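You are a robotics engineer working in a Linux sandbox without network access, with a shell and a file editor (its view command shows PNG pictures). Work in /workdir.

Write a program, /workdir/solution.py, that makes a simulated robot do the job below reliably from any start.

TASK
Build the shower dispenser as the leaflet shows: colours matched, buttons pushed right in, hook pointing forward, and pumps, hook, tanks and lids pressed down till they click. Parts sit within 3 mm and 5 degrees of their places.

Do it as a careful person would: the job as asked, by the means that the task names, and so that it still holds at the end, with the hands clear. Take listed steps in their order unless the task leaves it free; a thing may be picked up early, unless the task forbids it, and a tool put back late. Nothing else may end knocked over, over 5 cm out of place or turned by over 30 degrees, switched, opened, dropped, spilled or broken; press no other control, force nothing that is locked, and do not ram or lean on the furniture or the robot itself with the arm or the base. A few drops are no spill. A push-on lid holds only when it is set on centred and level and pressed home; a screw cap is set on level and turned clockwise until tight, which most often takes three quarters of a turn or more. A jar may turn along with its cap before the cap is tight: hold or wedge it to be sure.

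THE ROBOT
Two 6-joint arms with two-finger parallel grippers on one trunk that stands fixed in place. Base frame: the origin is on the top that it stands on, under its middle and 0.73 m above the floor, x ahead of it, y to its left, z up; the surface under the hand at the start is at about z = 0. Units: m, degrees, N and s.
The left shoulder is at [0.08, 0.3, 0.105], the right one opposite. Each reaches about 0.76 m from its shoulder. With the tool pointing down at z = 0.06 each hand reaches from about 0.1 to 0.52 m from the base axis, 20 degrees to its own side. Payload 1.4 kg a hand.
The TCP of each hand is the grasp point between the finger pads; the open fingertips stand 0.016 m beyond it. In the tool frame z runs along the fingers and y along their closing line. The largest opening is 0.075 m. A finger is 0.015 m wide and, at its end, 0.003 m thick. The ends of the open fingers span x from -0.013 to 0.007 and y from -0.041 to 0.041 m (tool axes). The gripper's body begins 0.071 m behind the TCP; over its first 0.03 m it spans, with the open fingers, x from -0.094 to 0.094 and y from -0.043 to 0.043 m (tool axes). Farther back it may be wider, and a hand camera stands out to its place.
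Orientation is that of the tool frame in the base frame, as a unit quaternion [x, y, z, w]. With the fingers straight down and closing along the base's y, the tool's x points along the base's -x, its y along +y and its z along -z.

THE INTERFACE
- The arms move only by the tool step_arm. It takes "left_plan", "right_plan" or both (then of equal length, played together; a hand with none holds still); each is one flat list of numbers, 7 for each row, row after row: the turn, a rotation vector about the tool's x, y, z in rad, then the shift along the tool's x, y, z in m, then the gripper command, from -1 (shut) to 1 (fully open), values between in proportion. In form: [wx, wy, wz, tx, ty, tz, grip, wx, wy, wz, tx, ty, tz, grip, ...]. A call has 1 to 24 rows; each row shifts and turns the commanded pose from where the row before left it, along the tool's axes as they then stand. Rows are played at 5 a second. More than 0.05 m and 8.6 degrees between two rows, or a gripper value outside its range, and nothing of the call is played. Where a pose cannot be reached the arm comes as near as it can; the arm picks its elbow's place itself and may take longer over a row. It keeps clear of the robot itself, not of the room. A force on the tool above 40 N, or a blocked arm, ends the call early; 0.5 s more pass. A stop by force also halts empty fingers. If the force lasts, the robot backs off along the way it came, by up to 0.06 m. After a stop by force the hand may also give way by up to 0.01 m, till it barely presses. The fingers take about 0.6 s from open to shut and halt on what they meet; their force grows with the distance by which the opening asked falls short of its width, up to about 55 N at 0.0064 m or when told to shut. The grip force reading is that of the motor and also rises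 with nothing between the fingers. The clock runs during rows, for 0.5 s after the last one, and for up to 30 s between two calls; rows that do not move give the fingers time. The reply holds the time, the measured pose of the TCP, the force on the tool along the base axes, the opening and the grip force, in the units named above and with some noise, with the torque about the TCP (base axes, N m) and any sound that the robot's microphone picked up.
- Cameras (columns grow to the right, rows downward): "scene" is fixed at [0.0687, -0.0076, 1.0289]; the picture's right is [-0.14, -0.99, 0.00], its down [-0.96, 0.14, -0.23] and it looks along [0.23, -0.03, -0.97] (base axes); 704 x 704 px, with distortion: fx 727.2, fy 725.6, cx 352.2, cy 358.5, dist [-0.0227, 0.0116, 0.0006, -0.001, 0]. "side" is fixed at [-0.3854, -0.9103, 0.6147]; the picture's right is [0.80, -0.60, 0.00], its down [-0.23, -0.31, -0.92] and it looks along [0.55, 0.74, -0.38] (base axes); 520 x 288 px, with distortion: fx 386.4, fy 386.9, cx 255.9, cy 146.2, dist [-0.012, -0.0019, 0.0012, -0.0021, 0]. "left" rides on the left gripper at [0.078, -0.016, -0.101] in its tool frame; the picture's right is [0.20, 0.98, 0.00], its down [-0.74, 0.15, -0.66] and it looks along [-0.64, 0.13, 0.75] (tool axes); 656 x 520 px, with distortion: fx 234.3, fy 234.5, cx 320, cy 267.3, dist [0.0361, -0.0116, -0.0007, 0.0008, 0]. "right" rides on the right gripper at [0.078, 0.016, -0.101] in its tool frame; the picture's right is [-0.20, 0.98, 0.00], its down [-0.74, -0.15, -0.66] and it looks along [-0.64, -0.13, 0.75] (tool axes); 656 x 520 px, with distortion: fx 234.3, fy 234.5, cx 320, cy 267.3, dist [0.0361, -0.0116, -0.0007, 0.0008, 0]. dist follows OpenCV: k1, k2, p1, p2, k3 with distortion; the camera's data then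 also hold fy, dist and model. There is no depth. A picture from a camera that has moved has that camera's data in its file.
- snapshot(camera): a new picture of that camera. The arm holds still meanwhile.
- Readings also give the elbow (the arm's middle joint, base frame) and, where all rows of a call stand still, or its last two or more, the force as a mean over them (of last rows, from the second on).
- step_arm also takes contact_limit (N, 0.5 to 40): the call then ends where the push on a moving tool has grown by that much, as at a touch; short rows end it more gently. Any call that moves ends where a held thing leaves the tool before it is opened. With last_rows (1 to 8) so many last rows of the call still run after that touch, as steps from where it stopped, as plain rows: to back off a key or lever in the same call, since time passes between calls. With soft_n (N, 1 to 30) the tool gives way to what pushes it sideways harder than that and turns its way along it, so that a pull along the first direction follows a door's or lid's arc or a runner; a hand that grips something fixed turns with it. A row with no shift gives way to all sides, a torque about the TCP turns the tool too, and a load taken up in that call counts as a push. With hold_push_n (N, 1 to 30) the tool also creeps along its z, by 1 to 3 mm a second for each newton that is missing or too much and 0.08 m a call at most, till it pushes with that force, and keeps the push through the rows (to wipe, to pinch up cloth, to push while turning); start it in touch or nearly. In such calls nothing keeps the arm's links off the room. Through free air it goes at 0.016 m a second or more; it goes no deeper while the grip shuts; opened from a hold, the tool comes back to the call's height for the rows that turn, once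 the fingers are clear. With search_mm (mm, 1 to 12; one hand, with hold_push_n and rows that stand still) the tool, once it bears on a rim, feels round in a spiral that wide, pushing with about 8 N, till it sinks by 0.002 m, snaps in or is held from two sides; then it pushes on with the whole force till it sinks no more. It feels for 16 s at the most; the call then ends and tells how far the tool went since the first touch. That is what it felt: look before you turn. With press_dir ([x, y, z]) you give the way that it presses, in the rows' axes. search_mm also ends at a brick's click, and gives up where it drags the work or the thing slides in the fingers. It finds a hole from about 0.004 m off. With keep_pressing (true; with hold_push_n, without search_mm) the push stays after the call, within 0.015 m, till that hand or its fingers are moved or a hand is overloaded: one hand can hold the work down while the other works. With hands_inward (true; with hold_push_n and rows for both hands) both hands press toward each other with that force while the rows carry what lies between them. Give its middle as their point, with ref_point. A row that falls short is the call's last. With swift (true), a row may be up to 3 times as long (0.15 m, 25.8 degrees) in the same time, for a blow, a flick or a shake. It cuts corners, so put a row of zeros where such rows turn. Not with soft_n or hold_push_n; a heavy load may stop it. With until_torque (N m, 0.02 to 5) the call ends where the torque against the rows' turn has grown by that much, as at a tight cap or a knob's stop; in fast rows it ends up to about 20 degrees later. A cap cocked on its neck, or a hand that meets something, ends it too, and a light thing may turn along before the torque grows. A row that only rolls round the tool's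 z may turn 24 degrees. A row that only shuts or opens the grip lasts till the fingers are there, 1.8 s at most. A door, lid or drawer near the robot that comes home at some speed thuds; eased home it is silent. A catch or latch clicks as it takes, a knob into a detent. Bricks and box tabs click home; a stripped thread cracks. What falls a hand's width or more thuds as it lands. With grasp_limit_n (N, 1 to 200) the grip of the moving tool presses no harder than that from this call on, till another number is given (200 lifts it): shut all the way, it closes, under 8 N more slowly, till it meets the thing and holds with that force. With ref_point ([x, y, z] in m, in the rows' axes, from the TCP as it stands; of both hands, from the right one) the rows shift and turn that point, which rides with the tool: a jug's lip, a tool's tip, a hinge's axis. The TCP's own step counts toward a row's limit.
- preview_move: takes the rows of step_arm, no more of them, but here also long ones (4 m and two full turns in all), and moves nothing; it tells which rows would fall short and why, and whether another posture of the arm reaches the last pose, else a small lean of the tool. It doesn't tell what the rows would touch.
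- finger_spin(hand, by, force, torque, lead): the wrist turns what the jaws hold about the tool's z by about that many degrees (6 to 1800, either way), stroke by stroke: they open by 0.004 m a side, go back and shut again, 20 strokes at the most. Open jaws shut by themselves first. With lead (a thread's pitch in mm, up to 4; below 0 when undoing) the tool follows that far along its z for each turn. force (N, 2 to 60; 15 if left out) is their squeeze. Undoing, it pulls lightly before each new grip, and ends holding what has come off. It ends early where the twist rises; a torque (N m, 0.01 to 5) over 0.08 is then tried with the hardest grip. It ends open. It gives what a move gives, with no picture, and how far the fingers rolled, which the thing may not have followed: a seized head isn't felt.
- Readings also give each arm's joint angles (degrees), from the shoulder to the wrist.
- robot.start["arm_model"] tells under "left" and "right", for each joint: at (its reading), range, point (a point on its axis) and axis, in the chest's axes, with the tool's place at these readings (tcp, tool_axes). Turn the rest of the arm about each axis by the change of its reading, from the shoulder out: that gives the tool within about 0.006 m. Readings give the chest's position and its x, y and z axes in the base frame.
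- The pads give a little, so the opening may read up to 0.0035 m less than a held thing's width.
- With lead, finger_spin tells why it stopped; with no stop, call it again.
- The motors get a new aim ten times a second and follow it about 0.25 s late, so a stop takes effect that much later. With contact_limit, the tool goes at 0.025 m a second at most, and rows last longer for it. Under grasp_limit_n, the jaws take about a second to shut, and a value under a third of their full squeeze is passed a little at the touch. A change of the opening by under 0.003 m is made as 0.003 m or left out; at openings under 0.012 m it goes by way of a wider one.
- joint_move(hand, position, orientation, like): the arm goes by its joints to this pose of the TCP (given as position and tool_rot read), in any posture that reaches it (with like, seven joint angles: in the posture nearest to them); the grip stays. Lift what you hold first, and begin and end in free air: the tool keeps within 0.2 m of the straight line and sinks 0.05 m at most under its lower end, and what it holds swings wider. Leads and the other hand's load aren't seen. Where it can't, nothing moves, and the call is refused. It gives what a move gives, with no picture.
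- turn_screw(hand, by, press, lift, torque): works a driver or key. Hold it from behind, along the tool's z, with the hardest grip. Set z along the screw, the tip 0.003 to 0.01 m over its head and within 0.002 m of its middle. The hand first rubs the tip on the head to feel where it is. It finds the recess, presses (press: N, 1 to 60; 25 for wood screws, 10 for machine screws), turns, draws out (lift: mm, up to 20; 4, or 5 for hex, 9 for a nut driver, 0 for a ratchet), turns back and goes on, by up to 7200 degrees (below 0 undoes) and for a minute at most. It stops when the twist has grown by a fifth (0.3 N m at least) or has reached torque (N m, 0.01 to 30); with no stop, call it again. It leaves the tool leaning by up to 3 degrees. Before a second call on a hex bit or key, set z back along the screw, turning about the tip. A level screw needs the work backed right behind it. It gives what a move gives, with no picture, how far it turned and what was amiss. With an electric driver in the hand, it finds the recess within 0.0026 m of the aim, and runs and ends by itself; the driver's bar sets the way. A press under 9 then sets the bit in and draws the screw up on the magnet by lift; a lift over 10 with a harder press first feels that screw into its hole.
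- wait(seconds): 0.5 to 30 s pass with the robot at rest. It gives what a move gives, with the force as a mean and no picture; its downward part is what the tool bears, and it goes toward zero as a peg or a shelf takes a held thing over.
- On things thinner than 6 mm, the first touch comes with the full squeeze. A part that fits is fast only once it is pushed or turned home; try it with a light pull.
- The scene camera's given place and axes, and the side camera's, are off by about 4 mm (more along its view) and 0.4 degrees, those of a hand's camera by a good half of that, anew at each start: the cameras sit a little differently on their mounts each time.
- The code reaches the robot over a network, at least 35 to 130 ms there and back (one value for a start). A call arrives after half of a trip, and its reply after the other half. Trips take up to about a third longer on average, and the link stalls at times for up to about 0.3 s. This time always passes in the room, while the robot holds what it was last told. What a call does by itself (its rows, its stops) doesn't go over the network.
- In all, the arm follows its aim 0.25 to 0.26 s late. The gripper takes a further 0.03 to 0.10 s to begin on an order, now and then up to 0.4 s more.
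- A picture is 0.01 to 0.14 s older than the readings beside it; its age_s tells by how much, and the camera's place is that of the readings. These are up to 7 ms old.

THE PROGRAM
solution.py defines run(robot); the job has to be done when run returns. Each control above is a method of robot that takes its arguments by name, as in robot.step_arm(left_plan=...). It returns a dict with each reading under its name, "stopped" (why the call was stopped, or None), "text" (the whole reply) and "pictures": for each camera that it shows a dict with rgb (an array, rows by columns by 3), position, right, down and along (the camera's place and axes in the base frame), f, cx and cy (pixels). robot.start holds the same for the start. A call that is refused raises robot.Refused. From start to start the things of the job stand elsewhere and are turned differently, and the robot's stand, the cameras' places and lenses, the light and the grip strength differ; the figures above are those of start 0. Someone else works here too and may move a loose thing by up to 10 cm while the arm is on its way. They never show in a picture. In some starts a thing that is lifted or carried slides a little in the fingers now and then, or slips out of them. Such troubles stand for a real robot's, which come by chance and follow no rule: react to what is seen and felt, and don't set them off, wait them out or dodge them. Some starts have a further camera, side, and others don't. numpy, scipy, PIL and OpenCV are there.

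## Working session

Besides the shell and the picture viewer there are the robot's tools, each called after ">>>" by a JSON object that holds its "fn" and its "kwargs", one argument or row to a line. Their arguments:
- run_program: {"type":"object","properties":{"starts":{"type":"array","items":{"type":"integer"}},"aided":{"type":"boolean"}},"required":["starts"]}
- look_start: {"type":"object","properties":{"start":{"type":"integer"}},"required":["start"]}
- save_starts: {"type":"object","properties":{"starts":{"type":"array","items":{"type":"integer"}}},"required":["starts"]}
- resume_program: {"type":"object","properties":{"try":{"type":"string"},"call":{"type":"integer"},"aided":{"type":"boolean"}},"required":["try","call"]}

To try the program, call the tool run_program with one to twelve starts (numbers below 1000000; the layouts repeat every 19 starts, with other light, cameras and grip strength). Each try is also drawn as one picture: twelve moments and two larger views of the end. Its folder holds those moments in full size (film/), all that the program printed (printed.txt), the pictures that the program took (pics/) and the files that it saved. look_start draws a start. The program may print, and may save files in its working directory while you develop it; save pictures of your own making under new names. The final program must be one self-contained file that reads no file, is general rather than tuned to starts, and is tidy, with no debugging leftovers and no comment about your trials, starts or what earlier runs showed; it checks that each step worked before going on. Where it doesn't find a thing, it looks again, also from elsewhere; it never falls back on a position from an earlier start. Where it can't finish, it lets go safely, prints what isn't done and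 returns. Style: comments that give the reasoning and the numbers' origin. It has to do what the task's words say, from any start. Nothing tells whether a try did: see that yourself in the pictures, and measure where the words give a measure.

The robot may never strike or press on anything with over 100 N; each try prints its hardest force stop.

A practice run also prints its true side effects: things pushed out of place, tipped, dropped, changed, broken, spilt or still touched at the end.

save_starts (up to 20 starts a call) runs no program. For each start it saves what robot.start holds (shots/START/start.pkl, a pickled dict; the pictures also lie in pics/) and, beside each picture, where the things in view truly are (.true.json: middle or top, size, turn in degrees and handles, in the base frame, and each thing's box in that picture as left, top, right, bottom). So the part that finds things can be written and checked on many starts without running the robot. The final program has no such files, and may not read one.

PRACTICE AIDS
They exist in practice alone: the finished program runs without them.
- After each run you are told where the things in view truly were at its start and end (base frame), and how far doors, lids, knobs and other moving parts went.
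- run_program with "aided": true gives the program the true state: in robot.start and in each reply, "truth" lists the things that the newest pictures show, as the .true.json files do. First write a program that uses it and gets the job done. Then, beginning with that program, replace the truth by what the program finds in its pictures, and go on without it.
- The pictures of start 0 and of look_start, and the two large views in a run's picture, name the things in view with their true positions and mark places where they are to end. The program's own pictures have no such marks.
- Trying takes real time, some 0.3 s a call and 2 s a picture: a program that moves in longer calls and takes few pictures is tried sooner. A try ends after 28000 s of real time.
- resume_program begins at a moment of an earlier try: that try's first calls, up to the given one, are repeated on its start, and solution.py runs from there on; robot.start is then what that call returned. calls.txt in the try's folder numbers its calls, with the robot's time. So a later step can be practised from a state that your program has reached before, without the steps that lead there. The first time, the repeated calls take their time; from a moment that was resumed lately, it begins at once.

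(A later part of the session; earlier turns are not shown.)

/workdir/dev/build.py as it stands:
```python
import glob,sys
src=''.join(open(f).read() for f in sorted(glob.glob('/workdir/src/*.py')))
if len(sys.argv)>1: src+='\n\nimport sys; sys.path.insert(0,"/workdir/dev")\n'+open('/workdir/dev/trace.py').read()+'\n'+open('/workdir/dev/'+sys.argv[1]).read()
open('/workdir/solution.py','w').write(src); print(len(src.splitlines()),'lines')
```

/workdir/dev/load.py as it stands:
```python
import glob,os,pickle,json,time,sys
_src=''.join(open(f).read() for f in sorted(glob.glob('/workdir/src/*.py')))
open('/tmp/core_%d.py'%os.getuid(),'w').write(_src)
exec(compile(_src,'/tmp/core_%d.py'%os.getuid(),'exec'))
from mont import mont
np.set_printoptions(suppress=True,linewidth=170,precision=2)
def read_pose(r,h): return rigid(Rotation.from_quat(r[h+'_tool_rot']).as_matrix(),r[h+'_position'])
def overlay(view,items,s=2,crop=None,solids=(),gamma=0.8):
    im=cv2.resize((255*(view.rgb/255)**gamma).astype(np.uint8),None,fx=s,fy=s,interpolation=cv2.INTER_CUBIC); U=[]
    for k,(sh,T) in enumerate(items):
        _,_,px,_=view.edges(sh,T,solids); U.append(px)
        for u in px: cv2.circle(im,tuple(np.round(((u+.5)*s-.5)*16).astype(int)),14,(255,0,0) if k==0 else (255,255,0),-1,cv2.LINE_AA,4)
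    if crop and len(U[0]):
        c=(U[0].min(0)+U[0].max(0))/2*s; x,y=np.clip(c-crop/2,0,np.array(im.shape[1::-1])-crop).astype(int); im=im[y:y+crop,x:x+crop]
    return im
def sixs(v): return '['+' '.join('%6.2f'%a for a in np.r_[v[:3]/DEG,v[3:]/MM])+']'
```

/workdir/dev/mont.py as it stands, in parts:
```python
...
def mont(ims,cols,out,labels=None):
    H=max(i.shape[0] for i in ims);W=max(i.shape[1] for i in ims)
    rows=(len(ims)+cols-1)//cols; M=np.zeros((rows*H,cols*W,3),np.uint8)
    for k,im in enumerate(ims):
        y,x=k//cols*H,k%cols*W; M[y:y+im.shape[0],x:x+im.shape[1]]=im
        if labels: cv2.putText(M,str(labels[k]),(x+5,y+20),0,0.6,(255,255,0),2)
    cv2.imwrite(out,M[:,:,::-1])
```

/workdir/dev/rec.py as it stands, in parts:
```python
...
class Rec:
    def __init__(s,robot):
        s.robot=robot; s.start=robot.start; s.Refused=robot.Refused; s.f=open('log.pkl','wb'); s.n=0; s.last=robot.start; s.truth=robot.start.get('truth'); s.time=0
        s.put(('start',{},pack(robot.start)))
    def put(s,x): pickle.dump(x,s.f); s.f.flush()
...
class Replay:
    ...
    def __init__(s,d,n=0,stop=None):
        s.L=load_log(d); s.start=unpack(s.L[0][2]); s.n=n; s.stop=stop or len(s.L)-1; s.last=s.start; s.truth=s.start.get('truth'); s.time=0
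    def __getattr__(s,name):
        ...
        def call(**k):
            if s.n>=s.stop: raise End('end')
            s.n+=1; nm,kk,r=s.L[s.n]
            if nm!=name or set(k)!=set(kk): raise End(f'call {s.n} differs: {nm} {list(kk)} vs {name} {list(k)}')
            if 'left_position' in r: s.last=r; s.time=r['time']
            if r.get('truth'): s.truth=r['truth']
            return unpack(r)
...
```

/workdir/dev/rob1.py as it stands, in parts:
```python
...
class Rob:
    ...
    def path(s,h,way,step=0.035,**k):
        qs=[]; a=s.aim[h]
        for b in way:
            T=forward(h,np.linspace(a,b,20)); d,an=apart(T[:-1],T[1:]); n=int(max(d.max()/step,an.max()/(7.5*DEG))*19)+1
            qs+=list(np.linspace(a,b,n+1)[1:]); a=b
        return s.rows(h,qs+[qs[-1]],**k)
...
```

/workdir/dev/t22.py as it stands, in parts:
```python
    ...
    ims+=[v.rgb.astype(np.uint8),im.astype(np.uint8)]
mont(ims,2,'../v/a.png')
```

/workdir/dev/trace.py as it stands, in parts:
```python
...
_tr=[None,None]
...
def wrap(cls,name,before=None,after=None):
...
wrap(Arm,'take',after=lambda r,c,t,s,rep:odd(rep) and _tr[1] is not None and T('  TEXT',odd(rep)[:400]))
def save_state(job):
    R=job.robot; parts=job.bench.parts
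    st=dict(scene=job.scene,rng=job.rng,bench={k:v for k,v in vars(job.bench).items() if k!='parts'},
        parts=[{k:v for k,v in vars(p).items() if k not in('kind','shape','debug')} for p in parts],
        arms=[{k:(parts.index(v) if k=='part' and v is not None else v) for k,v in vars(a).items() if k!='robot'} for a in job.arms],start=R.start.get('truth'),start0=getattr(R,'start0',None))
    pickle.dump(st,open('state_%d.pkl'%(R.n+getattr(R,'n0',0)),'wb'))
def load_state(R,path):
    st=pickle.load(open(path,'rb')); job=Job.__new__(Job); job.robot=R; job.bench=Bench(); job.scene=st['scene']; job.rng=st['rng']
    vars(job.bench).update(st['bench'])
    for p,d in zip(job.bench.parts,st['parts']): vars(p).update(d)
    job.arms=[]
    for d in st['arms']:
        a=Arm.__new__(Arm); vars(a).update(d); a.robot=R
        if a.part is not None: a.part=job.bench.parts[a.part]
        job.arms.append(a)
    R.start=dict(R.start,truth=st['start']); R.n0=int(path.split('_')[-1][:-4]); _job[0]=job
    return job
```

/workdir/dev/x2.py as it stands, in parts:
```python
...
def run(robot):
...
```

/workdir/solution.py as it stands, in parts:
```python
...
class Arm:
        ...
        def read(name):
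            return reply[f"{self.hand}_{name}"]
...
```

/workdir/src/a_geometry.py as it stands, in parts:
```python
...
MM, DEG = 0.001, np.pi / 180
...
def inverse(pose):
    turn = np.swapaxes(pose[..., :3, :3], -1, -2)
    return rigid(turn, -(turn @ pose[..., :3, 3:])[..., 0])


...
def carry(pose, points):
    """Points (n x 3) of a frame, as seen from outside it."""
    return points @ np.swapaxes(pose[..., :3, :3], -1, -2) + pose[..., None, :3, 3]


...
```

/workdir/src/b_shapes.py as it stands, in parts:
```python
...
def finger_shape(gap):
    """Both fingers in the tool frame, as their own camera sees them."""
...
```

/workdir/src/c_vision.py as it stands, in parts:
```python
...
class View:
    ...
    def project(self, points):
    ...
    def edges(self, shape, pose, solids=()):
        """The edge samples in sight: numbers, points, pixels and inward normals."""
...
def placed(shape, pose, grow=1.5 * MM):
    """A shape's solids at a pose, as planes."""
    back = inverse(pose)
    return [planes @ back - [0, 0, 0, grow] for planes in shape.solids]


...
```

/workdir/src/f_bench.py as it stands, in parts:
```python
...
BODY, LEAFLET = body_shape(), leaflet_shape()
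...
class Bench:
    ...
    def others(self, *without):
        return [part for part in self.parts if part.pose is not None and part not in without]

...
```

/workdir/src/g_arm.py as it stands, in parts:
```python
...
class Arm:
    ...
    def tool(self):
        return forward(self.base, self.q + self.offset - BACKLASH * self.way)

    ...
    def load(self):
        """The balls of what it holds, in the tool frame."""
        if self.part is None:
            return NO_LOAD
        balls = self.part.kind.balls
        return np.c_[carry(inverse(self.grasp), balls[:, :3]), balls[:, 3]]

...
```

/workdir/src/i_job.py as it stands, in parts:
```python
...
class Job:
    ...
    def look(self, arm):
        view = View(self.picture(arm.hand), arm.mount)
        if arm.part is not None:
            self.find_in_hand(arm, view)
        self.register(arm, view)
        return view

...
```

```bash
cd /workdir; sed -i "s/,start0=getattr(R,'start0',None)//; s/getattr(R,'n0',0)/R.n0/" dev/trace.py; sed -i 's/s.n=0; s.last/s.n=s.n0=0; s.last/; s/s.n=n; s.stop/s.n=n; s.n0=0; s.stop/' dev/rec.py; python3 dev/build.py x2.py; cat > dev/replay.py <<'E'
"""python3 replay.py RUN [stop] : run the present solution.py on a recorded try"""
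import sys,os,rec
d=os.path.abspath(sys.argv[1]); os.makedirs('/tmp/rp',exist_ok=True); os.chdir('/tmp/rp')
g={'__name__':'solution'}; import types; m=types.ModuleType('solution'); sys.modules['solution']=m
exec(compile(open('/workdir/solution.py').read(),'/workdir/solution.py','exec'),m.__dict__)
m.Rec=lambda r:r
try: m.run(rec.Replay(d,stop=int(sys.argv[2]) if len(sys.argv)>2 else None))
except rec.End as e: print('END',e)
E
cd dev; python3 replay.py ../runs/008_start21; tail -n +9 /tmp/rp/trace.txt
```

```text
1678 lines
END end
  38  115.8   review False lost [] missing [] 7.3s
  38  115.8  pick pump [ 16. 254.  24.] up[-1. -0. -0.] cost 2.5 left lean 40 w24 0.8s true [ 15. 253.  24.] tilt 90 yaw -88.0, est-true [ 0.7  0.5 -0.2]
  38  115.8  pick pump [-24. 210.  24.] up[-1. -0.  0.] cost 2.5 left lean 40 w24 0.0s true [-25. 209.  24.] tilt 90 yaw -171.0, est-true [ 0.7  0.7 -0.2]
  38  115.8  pick pump [ 109. -363.   17.] up[-0.97 -0.05  0.23] cost 1.9 right lean 18 w24 0.0s true [ 108. -363.   17.] tilt 75 yaw -142.0, est-true [ 0.8 -0.3 -0.3]
  38  115.8  pick pump [ 109. -363.   17.] up[-0.97 -0.05  0.23] cost 1.9 right lean 18 w24 0.0s true [ 108. -363.   17.] tilt 75 yaw -142.0, est-true [ 0.8 -0.3 -0.3]
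```

>>> {"fn": "run_program", "kwargs": {
  "starts": [21],
  "aided": true
}}

```text
start 21: the program ran to its end; ended at 360 s after 148 calls; force stops 0; side effects: none; picture: runs/009_start21/film.png
truly, at the start (base frame, m): blue push button middle [0.274, -0.345, 0.019], turned 6.0 degrees; pink push button middle [0.234, 0.187, 0.023], turned -90.0 degrees; green push button middle [0.237, 0.285, 0.023], turned -90.0 degrees; pump unit middle [0.293, 0.221, 0.024], turned -171.0 degrees; blue shampoo tank middle [0.432, -0.167, 0.039], turned -2.0 degrees; blue tank lid middle [0.322, 0.33, 0.021], turned -90.0 degrees; pump unit middle [0.333, 0.265, 0.024], turned -88.0 degrees; pink conditioner tank middle [0.448, 0.263, 0.039], turned -11.0 degrees; pink tank lid middle [0.412, -0.275, 0.021], turned -90.0 degrees; pump unit middle [0.426, -0.351, 0.017], turned -142.0 degrees; green body wash tank middle [0.412, 0.158, 0.039], turned -44.0 degrees; green tank lid middle [0.325, -0.235, 0.021], turned 149.0 degrees; flannel hook middle [0.254, -0.186, 0.02], turned -158.0 degrees; small yellow t-shirt middle [0.407, 0.529, 0.028], its own corners (two of the hem, then the upper outer ends) [[0.344, 0.547, 0.002], [0.373, 0.46, 0.002], [0.403, 0.433, 0.001], [0.363, 0.611, 0.001]], the middle of its top edge [0.507, 0.508, 0.002], 20% lying open; brown work board middle [0.322, 0.025, 0.01], turned -90.0 degrees; dispenser body middle [0.318, 0.012, 0.057], turned -90.0 degrees
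truly, at the end (base frame, m): blue push button middle [0.274, -0.347, 0.018], turned 1.0 degrees; pink push button middle [0.235, 0.187, 0.023], turned -90.0 degrees; green push button middle [0.215, -0.039, 0.023], turned 93.0 degrees; pump unit middle [0.294, 0.221, 0.024], turned -171.0 degrees; blue shampoo tank middle [0.433, -0.167, 0.039], turned -2.0 degrees; blue tank lid middle [0.323, 0.33, 0.021], turned -90.0 degrees; pump unit middle [0.334, 0.265, 0.024], turned -88.0 degrees; pink conditioner tank middle [0.448, 0.263, 0.039], turned -11.0 degrees; pink tank lid middle [0.413, -0.275, 0.021], turned -90.0 degrees; pump unit middle [0.321, 0.089, 0.077], turned 125.0 degrees; green body wash tank middle [0.417, 0.16, 0.039], turned -69.0 degrees; green tank lid middle [0.326, -0.235, 0.021], turned 149.0 degrees; flannel hook middle [0.255, -0.186, 0.02], turned -158.0 degrees
truly, parts that move: teal gift box inner wall turns from 90 (shut) to 0 (open) degrees: -0 at the start, -0 to -0 on the way, -0 at the end
```

```bash
cd /workdir; tail -n +9 runs/009_start21/trace.txt
```

```text
  38  116.2   review False lost [] missing [] 7.3s
  38  116.2  pick pump [ 16. 254.  24.] up[-1. -0. -0.] cost 2.5 left lean 40 w24 0.8s true [ 15. 253.  24.] tilt 90 yaw -88.0, est-true [ 0.7  0.6 -0.2]
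  38  116.2  pick pump [-24. 210.  24.] up[-1. -0.  0.] cost 2.5 left lean 40 w24 0.0s true [-25. 209.  24.] tilt 90 yaw -171.0, est-true [ 0.7  0.7 -0.2]
  38  116.2  pick pump [ 109. -363.   17.] up[-0.97 -0.06  0.23] cost 1.9 right lean 19 w24 0.0s true [ 108. -363.   17.] tilt 75 yaw -142.0, est-true [ 0.8 -0.3 -0.4]
  38  116.2  pick pump [ 109. -363.   17.] up[-0.97 -0.06  0.23] cost 1.9 right lean 19 w24 0.0s true [ 108. -363.   17.] tilt 75 yaw -142.0, est-true [ 0.8 -0.3 -0.4]
  41  133.1   reg right False 0.56/25 x3 [-0.05  0.14 -0.11  0.68  0.38 -0.21] 0.1s
  41  133.1   review True lost [] missing [] 0.2s
  41  133.1  pick pump [ 107. -365.   17.] up[-0.96 -0.06  0.27] cost 1.3 right lean 18 w24 0.0s true [ 108. -363.   17.] tilt 75 yaw -142.0, est-true [-1.  -2.2 -0.1]
  45  142.1   settle x4 [-0.18  0.02 -0.04  0.83  0.56  0.20] sag [ 0.03  0.02 -0.22 -0.04  0.11  0.24]
  46  144.1   glide [-0.11 -0.51  0.34] F [ 0.5 -0.7  2.5]
  47  146.3   fingers 0.0 -> 23.0 30.9
  48  147.9   fingers 0.0 -> 23.0 30.9
  49  150.1   glide [ 1.87  1.38 -1.32] F [-0.4 -0.8 -1.4]
  50  150.1   hand 0.30/48 [ 0.17 -5.90 -0.36 -1.04 -0.15  0.23] gap 23.0
  50  150.1   reg right False 0.46/12 x3 [-0.00  0.00 -0.00  0.01  0.00 -0.00] 0.1s
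  50  150.1     true [ 110. -362.   65.] tilt 75 yaw -141.0, est-true [-1.1 -0.3  0.5]
  50  150.1  place SEAT [ 8. 77. 75.] up[0. 0. 1.] lean 64
  53  159.2   hand 0.33/56 [-0.56 -4.11  1.07  5.66  0.10 -7.40] gap 23.0
  53  159.2   reg right True 0.76/178 x2 [ 0.31  0.03 -0.41  1.50 -1.51  0.74] 0.1s
  53  159.2     true [ 10.  77. 106.] tilt 7 yaw -161.0, est-true [-8.1 -5.3 -0.4]
  57  168.4   settle x4 [ 0.00 -0.11  0.08 -1.28  1.03  0.62] sag [ 0.07 -0.13  0.11 -0.22  0.17  0.08]
  58  168.4   hand 0.33/56 [ 0.02  0.96  0.14  0.65  0.12 -0.38] gap 23.0
  58  168.4   reg right True 0.63/96 x2 [ 0.01  0.07  0.07  0.49 -0.15  0.26] 0.1s
  58  168.4     true [16. 84. 88.] tilt 11 yaw -161.0, est-true [-8.6 -5.9 -0. ]
  62  177.6   settle x4 [-0.10 -0.14  0.07 -0.94 -1.35 -0.39] sag [ 0.09 -0.22  0.09 -0.07  0.12  0.18]
  63  177.6   hand 0.32/57 [ 0.04 -0.19  0.33  1.78  0.28 -0.19] gap 23.0
  63  177.6   reg right True 0.64/93 x2 [-0.01 -0.01  0.02 -0.37 -0.01 -0.36] 0.1s
  63  177.6     true [17. 81. 90.] tilt 10 yaw -161.0, est-true [-9.9 -5.4 -2. ]
  67  186.8   settle x4 [ 0.04  0.16 -0.12  1.50  0.38  1.62] sag [ 0.06 -0.26  0.24 -0.5   0.1  -0.  ]
  68  186.8   hand 0.29/57 [ 0.00  0.00  0.00  0.00 -0.00 -0.00] gap 23.0
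  68  186.8   reg right True 0.64/52 x2 [ 0.08 -0.04  0.05 -0.25 -0.32  0.54] 0.1s
  68  186.8     true [18. 83. 88.] tilt 11 yaw -161.0, est-true [-9.4 -5.4 -2.1]
  68  186.8  gate [-0.09  0.14 -0.07  1.21 -0.32 -2.14]
  69  188.7   glide [1.14 1.09 3.68] F [-0.3  0.8  2.7]
  70  190.1   glide [3.01 2.8  8.74] F [-1.1 -1.7  4.1]
  71  190.1   hand 0.24/56 [ 0.00  0.00  0.00  0.00 -0.00 -0.00] gap 23.0
  71  190.1   reg right True 0.76/50 x2 [-0.08  0.00 -0.09 -0.19  0.33 -0.74] 0.1s
  71  190.1     true [19. 86. 86.] tilt 9 yaw -161.0, est-true [-9.  -6.  -1.8]
  72  192.2   fingers 31.0 -> 30.8 0.1
  73  194.6   glide [ 1.01  2.73 -1.67] F [-0.9 -2.5 -3.7]
  74  194.6   reg right True 0.71/154 x2 [ 0.04  0.05 -0.03  0.68 -0.64  0.43] 0.1s
  74  194.6  after release true [-1. 71. 74.] tilt 84 yaw 155.0, est-true [11.   9.  10.2]
  74  194.6  press cost 0.4067884850075719 slant 20.000000000000046
  75  198.1   fingers 0.0 -> 0.0 37.4
  78  204.8   reg right True 0.78/263 x2 [ 0.05 -0.03  0.12 -0.70 -0.32 -1.27] 0.1s
  79  207.1   settle x1 [ 0.36  0.31  0.14 -0.70 -0.30 -0.28] sag [-0.11 -0.07 -0.1  -0.08 -0.19 -0.26]
  80  210.0   push 4 [  1.96   3.67 -18.55] [-0.4  0.3  2.9] None
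  81  213.0   push 10 [  7.47  13.54 -37.99] [1.2 3.7 9.5] None
  82  216.0   push 16 [  7.55  14.5  -39.4 ] [-1.5 -0.7 16.2] None
  83  219.0   push 22 [  8.42  15.55 -40.3 ] [-5.9 -6.2 19.9] None
  84  222.0   push 30 [ 13.85  22.62 -46.6 ] [ -9.9 -10.9  26.9] None
  85  223.6   wait [ 13.95  22.62 -46.7 ] [-10.7 -12.3  27.2]
  86  226.6   glide [ 10.89  12.5  -67.69] F [-2.1 -1.8  1.1]
  87  228.6   fingers 50.0 -> 49.3 0.1
  88  228.6   reg right True 0.65/145 x2 [ 0.67  0.01 -0.12  0.17 -3.86 -0.58] 0.1s
  88  228.6  after press true [-2. 75. 74.] tilt 51 yaw -143.0, est-true [  9.5   2.  -19. ]
  92  240.4   review False lost [] missing [] 0.5s
  93  240.4   review False lost [] missing [] 0.5s
  93  240.4  pick blue button [ -47. -356.   27.] up[-0.06  0.16  0.99] cost 1.2 right lean 11 w36 0.0s true [ -44. -359.   18.] tilt 31 yaw 2.0, est-true [-2.8  2.9  8.6]
  93  240.4  pick pink button [-83. 175.  23.] up[0. 0. 1.] cost 1.5 left lean 40 w36 0.0s true [-84. 175.  23.] tilt 0 yaw -90.0, est-true [ 0.5  0.2 -0. ]
  93  240.4  pick green button [-81. 273.  23.] up[0. 0. 1.] cost 1.2 left lean 10 w36 0.0s true [-81. 273.  23.] tilt 0 yaw -90.0, est-true [ 0.3  0.1 -0. ]
  93  240.4  pick green button [-81. 273.  23.] up[0. 0. 1.] cost 1.2 left lean 10 w36 0.0s true [-81. 273.  23.] tilt 0 yaw -90.0, est-true [ 0.3  0.1 -0. ]
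  96  248.2   reg left False 0.43/112 x3 [ 0.12  0.03 -0.03 -0.17 -0.67  0.20] 0.2s
  96  248.2   review True lost [] missing [] 0.1s
  96  248.2  pick green button [-85. 275.  23.] up[0. 0. 1.] cost 0.6 left lean 10 w36 0.0s true [-81. 273.  23.] tilt 0 yaw -90.0, est-true [-3.8  2.  -0.3]
 100  257.4   settle x4 [-0.19 -0.20  0.10  0.80  0.88 -1.30] sag [ 0.2   0.12 -0.13 -0.06  0.05  0.1 ]
 101  259.2   glide [0.98 0.03 0.3 ] F [-0.2 -0.2  2.2]
 102  261.6   fingers 0.0 -> 35.3 31.2
 103  263.2   fingers 0.0 -> 35.3 31.6
 104  265.1   glide [ 0.22 -0.74 -0.5 ] F [-0.4 -0.7 -2.8]
 105  265.1   hand 0.83/43 [ 0.03  0.51  0.52 -2.41  0.06  0.10] gap 35.3
 105  265.1   reg left True 0.45/92 x4 [ 0.14 -0.47 -0.09 -3.75 -0.85  0.35] 0.2s
 105  265.1     true [-81. 272.  66.] tilt 0 yaw -90.0, est-true [ 1.5  1.5 -2.4]
 105  265.1  place SEAT [-50. -51.  38.] up[0. 0. 1.] lean 9
 108  274.9   hand 0.79/43 [ 0.24  0.28 -0.21  0.02  0.04 -0.10] gap 35.3
 108  274.9   reg left True 0.58/214 x2 [ 0.30 -0.72  0.06  2.91 -5.53  4.66] 0.1s
 108  274.9     true [-88. -44.  52.] tilt 1 yaw 90.0, est-true [ 3.2 -0.8 -4.1]
 109  276.4   glide [-0.11 -0.82 -0.46] F [ 0.2 -1.   0.8]
 113  285.2   settle x4 [ 0.00 -0.03 -0.20  0.20 -1.22  0.14] sag [ 0.31  0.27 -0.54  0.25 -0.16  0.2 ]
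 114  285.2   hand 0.65/49 [-0.65 -18.87 -0.57 -3.22  0.03 -6.80] gap 35.3
 114  285.2   reg left True 0.51/238 x4 [-0.04 -0.07  0.36 -1.76  0.33  1.33] 0.2s
 114  285.2     true [-65. -50.  42.] tilt 0 yaw 90.0, est-true [-3.6 -0.2 -1.5]
 118  295.4   settle x4 [ 0.38  0.50  0.12  2.11  0.20  1.18] sag [ 0.69 -0.24  0.08  0.08 -0.04  0.13]
 119  295.4   hand 0.53/38 [ 0.01 -1.84 -0.07  3.53  0.08  1.40] gap 35.3
 119  295.4   reg left True 0.56/265 x4 [ 0.23  0.74  0.47 -1.59  0.28 -3.41] 0.2s
 119  295.4     true [-57. -52.  42.] tilt 20 yaw 90.0, est-true [-2.1  0.4 -1.4]
 123  304.6   settle x4 [ 0.37 -0.15  0.45 -3.87 -2.80 -0.39] sag [ 0.54  0.16 -0.32  0.04 -0.17  0.28]
 124  304.6   hand 0.63/41 [-0.01 -2.13  0.10  3.31 -0.18 -0.43] gap 35.3
 124  304.6   reg left True 0.59/247 x2 [ 0.41  0.48  0.18 -2.26 -0.37  0.31] 0.1s
 124  304.6     true [-63. -48.  37.] tilt 21 yaw 90.0, est-true [-2.   0.4 -0.2]
 124  304.6  gate [-1.04 -1.80 -0.21  2.53 -3.38 -0.99]
 125  306.5   glide [-1.86  1.95 -3.56] F [-1.9  4.9  0.6]
 126  308.1   glide [-5.43  1.71 -5.17] F [-6.7  3.9  1.1]
 127  308.1   hand 0.64/40 [-0.07  3.52  0.31 -5.39 -0.17 -0.74] gap 35.3
 127  308.1   reg left True 0.79/256 x2 [-0.45  0.05 -0.73  3.72  1.13 -2.12] 0.1s
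 127  308.1     true [-53. -50.  33.] tilt 21 yaw 90.0, est-true [-5.3 -0.4  1.4]
 128  310.9   fingers 43.0 -> 43.4 0.1
 129  313.2   glide [ 3.56  2.32 -2.09] F [ 1.3 -2.7 -1.5]
 130  313.2   reg left True 0.79/281 x2 [ 0.18 -0.21 -0.12  0.22 -0.26  1.34] 0.1s
 130  313.2  after release true [-54. -50.  30.] tilt 31 yaw 90.0, est-true [-4.3 -0.4  4.4]
 130  313.2  press cost 1.7291015670161656 slant 40.00010776127974
 131  317.6   fingers 0.0 -> 0.0 25.2
 134  324.2   reg left True 0.53/112 x4 [ 0.56  0.13  0.23  0.48 -3.26  1.01] 0.2s
 136  328.7   settle x2 [ 0.25 -0.47 -0.07 -0.20 -0.60  0.51] sag [ 0.12  0.18 -0.61  0.59 -0.22 -0.19]
 137  331.7   push 4 [ 8.38 -2.02 -0.38] [-4.  -2.5  2.7] None
 138  334.7   push 10 [10.92 -1.89 -1.46] [-9.9 -2.2  6.2] None
 139  337.7   push 16 [12.77 -2.1  -1.13] [-16.   -0.7   9.3] None
 140  340.7   push 22 [14.6  -2.42 -1.5 ] [-21.9   1.4  11.7] None
 141  343.7   push 30 [16.77 -3.1  -1.86] [-29.8   5.8  16.4] None
 142  345.3   wait [16.88 -3.2  -1.86] [-28.4   5.1  16. ]
 143  347.3   glide [42.94 -2.84 -4.32] F [-12.9   2.9   9.2]
 144  349.3   fingers 50.0 -> 49.6 0.0
 145  349.3   reg left False 0.43/93 x3 [ 0.00 -0.07 -0.19 -0.65  0.99 -0.48] 0.2s
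 145  349.3  after press true [-49. -51.  33.] tilt 55 yaw 90.0, est-true [15.5  0.   4.8]
 148  359.9   review False lost [] missing [] 0.5s
```

```bash
cd /workdir; cat >> dev/trace.py <<'E'
wrap(Job,'look',before=lambda s,arm:save_state(s,arm))
E
python3 - <<'E'
p='/workdir/dev/trace.py'; s=open(p).read()
s=s.replace("def save_state(job):","def save_state(job,arm=None):").replace("st=dict(scene","os.makedirs('st',exist_ok=True); st=dict(arm=None if arm is None else job.arms.index(arm),scene").replace("open('state_%d.pkl'%(R.n+R.n0),'wb')","open('st/%s_%d.pkl'%('state' if arm is None else 'look',R.n+R.n0),'wb')")
s=s.replace("_job[0]=job\n    return job","_job[0]=job; job.looker=None if st.get('arm') is None else job.arms[st['arm']]\n    return job")
open(p,'w').write(s)
E
python3 dev/build.py x2.py; cd dev; python3 replay.py ../runs/009_start21; cp -r /tmp/rp/st ../runs/009_start21/; ls /tmp/rp/st
cat > looks.py <<'E'
"""python3 looks.py RUN n1 n2 ... : redo these looks with the present code (n = number of the snapshot call)"""
from load import *
import rec,load
exec(open('trace.py').read(),vars(load)); from load import *; from load import _tr,_job
def redo(d,n,L=None):
    R=rec.Replay(d) if L is None else L; n0=getattr(R,'first',0); R.n=n-1; _tr[:]=[None,R]
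    job=load_state(R,f'{d}/st/look_{n-1+n0}.pkl'); R.n0=0; load.save_state=lambda *a:None
    return job,job.looker,job.look(job.looker)
def show(job,arm,v,s=1.5,crop=None):
    b=job.bench; items=[(BODY,b.body)]+[(p.shape,p.pose) for p in b.others()]
    im=overlay(v,items,s,gamma=0.7); so=v.solids; v.solids=placed(finger_shape(arm.gap),arm.tool(),-0.5*MM)
    for sh,P,col in ([(arm.part.shape,arm.tool()@inverse(arm.grasp),(0,255,255))] if arm.part else [])+[(finger_shape(arm.gap),arm.tool(),(0,255,0))]:
        for u in v.edges(sh,P)[2]: cv2.circle(im,tuple(np.round(((u+.5)*s-.5)*16).astype(int)),14,col,-1,cv2.LINE_AA,4)
    v.solids=so
    if crop:
        c=v.project(carry(arm.tool(),np.array([[0,0,0.01]])))[0]*s; x,y=np.clip(c-crop/2,0,np.array(im.shape[1::-1])-crop).astype(int); im=im[y:y+crop,x:x+crop]
    return im
if __name__=='__main__':
    d=sys.argv[1]; R=rec.Replay(d); ims=[]; ns=[int(a) for a in sys.argv[2:] if a.isdigit()]; zoom='z' in sys.argv
    for n in ns: ims.append(show(*redo(d,n,R),*((2.5,600) if zoom else (1.4,None))))
    mont(ims,3 if zoom else 2,'../v/a.png',ns)
E
python3 looks.py ../runs/009_start21 50 53 58 96 108 114
```

```text
1679 lines
look_104.pkl
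look_107.pkl
look_113.pkl
look_118.pkl
look_123.pkl
look_126.pkl
look_129.pkl
look_133.pkl
look_144.pkl
look_40.pkl
look_49.pkl
look_52.pkl
look_57.pkl
look_62.pkl
look_67.pkl
look_70.pkl
look_73.pkl
look_77.pkl
look_87.pkl
look_95.pkl
state_124.pkl
state_130.pkl
state_136.pkl
state_148.pkl
state_38.pkl
state_68.pkl
state_74.pkl
state_79.pkl
state_92.pkl
state_93.pklTraceback (most recent call last):
  File "/workdir/dev/looks.py", line 20, in <module>
    for n in ns: ims.append(show(*redo(d,n,R),*((2.5,600) if zoom else (1.4,None))))
                                  ~~~~^^^^^^^
  File "/workdir/dev/looks.py", line 7, in redo
    job=load_state(R,f'{d}/st/look_{n-1+n0}.pkl'); R.n0=0; load.save_state=lambda *a:None
                                    ~~~^~~
TypeError: unsupported operand type(s) for +: 'int' and 'function'
```

View /workdir/v/a.png

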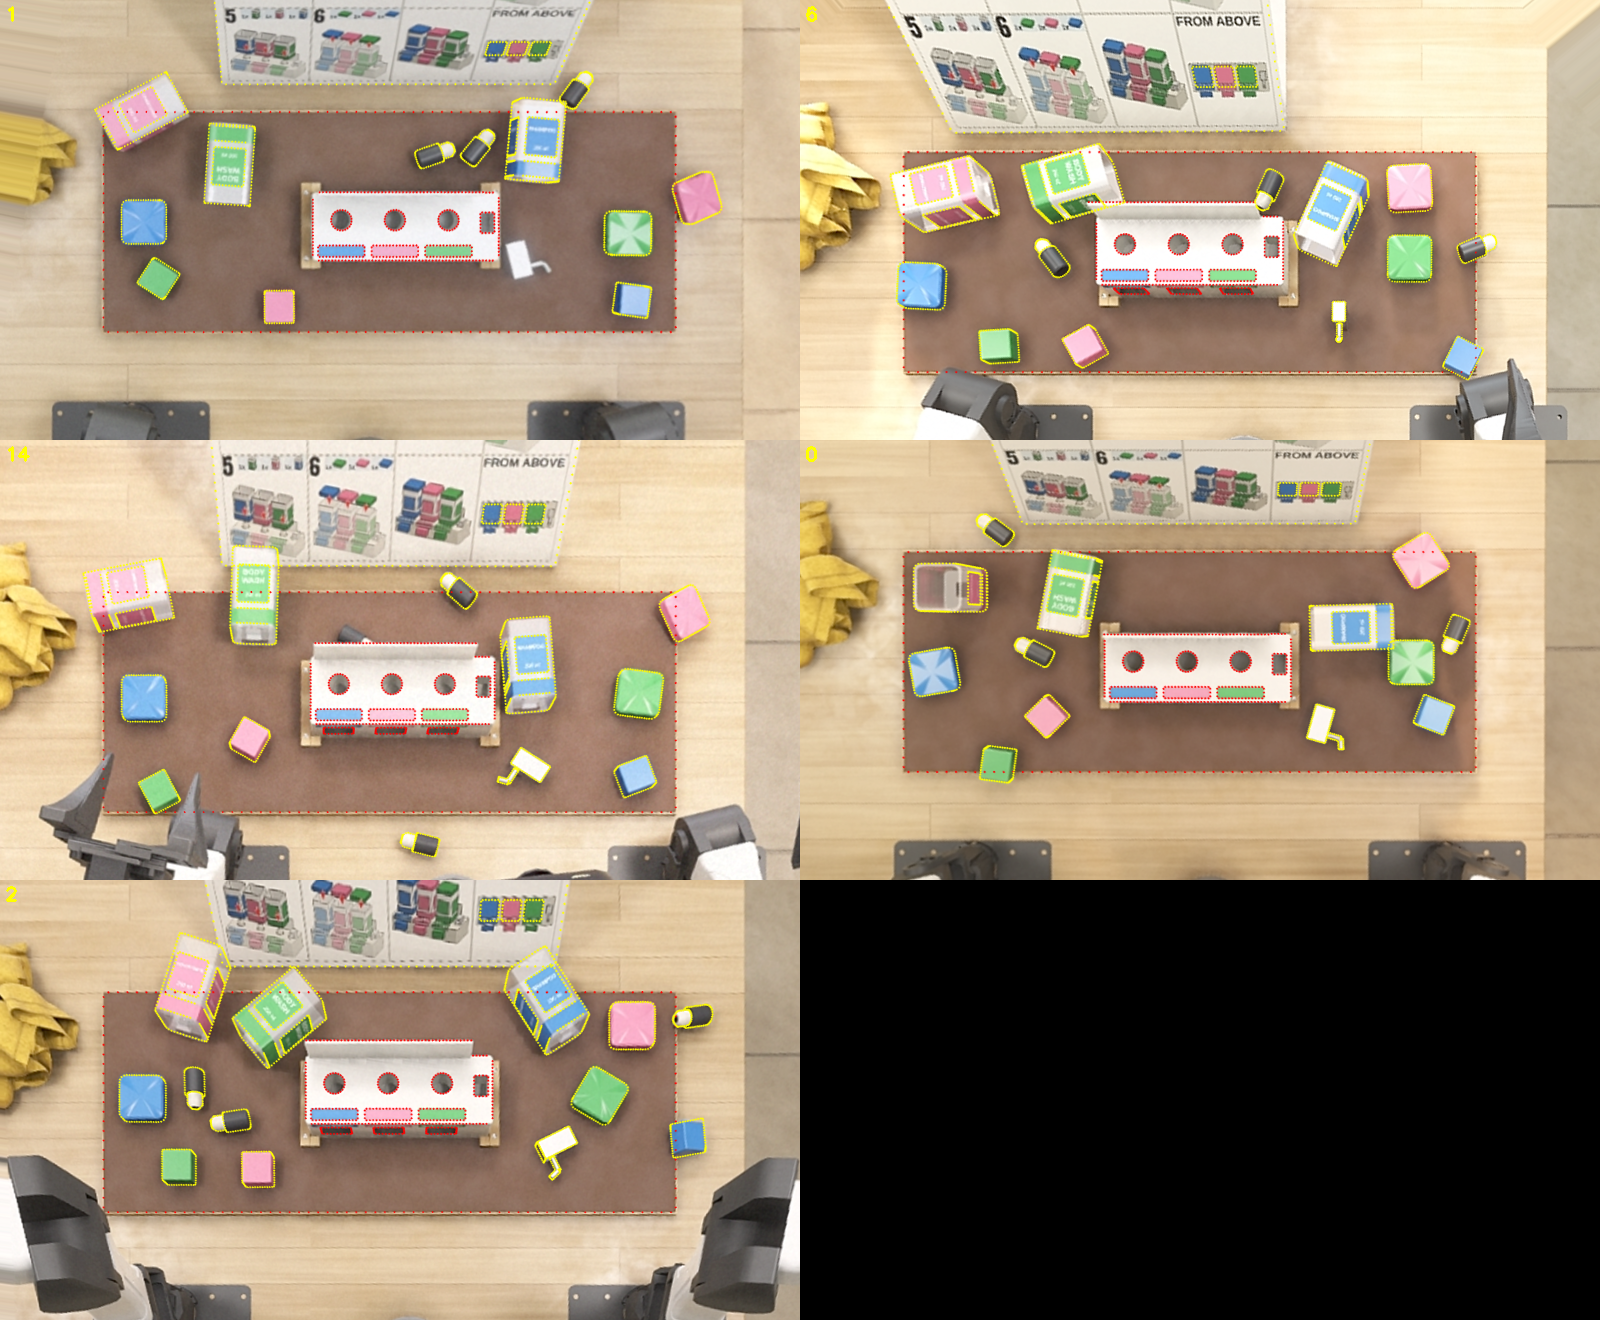

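```bash
cd /workdir/dev; python3 - <<'E'
s=open('rec.py').read()
s=s.replace("def __init__(s,robot):","def __init__(s,robot,n0=0):").replace("s.n=s.n0=0;","s.n=n0;").replace("('start',{},","('start',{'n0':n0},")
s=s.replace("s.n=n; s.n0=0; s.stop=stop or len(s.L)-1;","s.n0=s.L[0][1].get('n0',0); s.n=s.n0; s.stop=stop or len(s.L)-1+s.n0;").replace("s.L[s.n]","s.L[s.n-s.n0]")
open('rec.py','w').write(s)
s=open('trace.py').read()
s=s.replace("R.n+R.n0","R.n").replace(" R.n0=int(path.split('_')[-1][:-4]);","")
open('trace.py','w').write(s)
s=open('looks.py').read()
s=s.replace(" n0=getattr(R,'first',0);","").replace("{n-1+n0}","{n-1}").replace(" R.n0=0;","")
open('looks.py','w').write(s)
E
sed -i 's/m.Rec=lambda r:r/m.Rec=lambda r,*a:r/' replay.py; python3 looks.py ../runs/009_start21 50 53 58 96 108 114
```

```text
  50    0.0   hand 0.30/48 [ 0.17 -5.90 -0.36 -1.04 -0.15  0.23] gap 23.0
  50    0.0   reg right False 0.46/12 x3 [-0.00  0.00 -0.00  0.01  0.00 -0.00] 0.1s
  50    0.0     true [ 110. -362.   65.] tilt 75 yaw -141.0, est-true [-1.1 -0.3  0.5]
  53    0.0   hand 0.33/56 [-0.56 -4.11  1.07  5.66  0.10 -7.40] gap 23.0
  53    0.0   reg right True 0.76/178 x2 [ 0.31  0.03 -0.41  1.50 -1.51  0.74] 0.2s
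  53    0.0     true [ 10.  77. 106.] tilt 7 yaw -161.0, est-true [-8.1 -5.3 -0.4]
  58    0.0   hand 0.33/56 [ 0.02  0.96  0.14  0.65  0.12 -0.38] gap 23.0
  58    0.0   reg right True 0.63/96 x2 [ 0.01  0.07  0.07  0.49 -0.15  0.26] 0.1s
  58    0.0     true [16. 84. 88.] tilt 11 yaw -161.0, est-true [-8.6 -5.9 -0. ]
  96    0.0   reg left False 0.43/112 x3 [ 0.12  0.03 -0.03 -0.17 -0.67  0.20] 0.2s
 108    0.0   hand 0.79/43 [ 0.24  0.28 -0.21  0.02  0.04 -0.10] gap 35.3
 108    0.0   reg left True 0.58/214 x2 [ 0.30 -0.72  0.06  2.91 -5.53  4.66] 0.2s
 108    0.0     true [-88. -44.  52.] tilt 1 yaw 90.0, est-true [ 3.2 -0.8 -4.1]
 114    0.0   hand 0.65/49 [-0.65 -18.87 -0.57 -3.22  0.03 -6.80] gap 35.3
 114    0.0   reg left True 0.51/238 x4 [-0.04 -0.07  0.36 -1.76  0.33  1.33] 0.3s
 114    0.0     true [-65. -50.  42.] tilt 0 yaw 90.0, est-true [-3.6 -0.2 -1.5]
```

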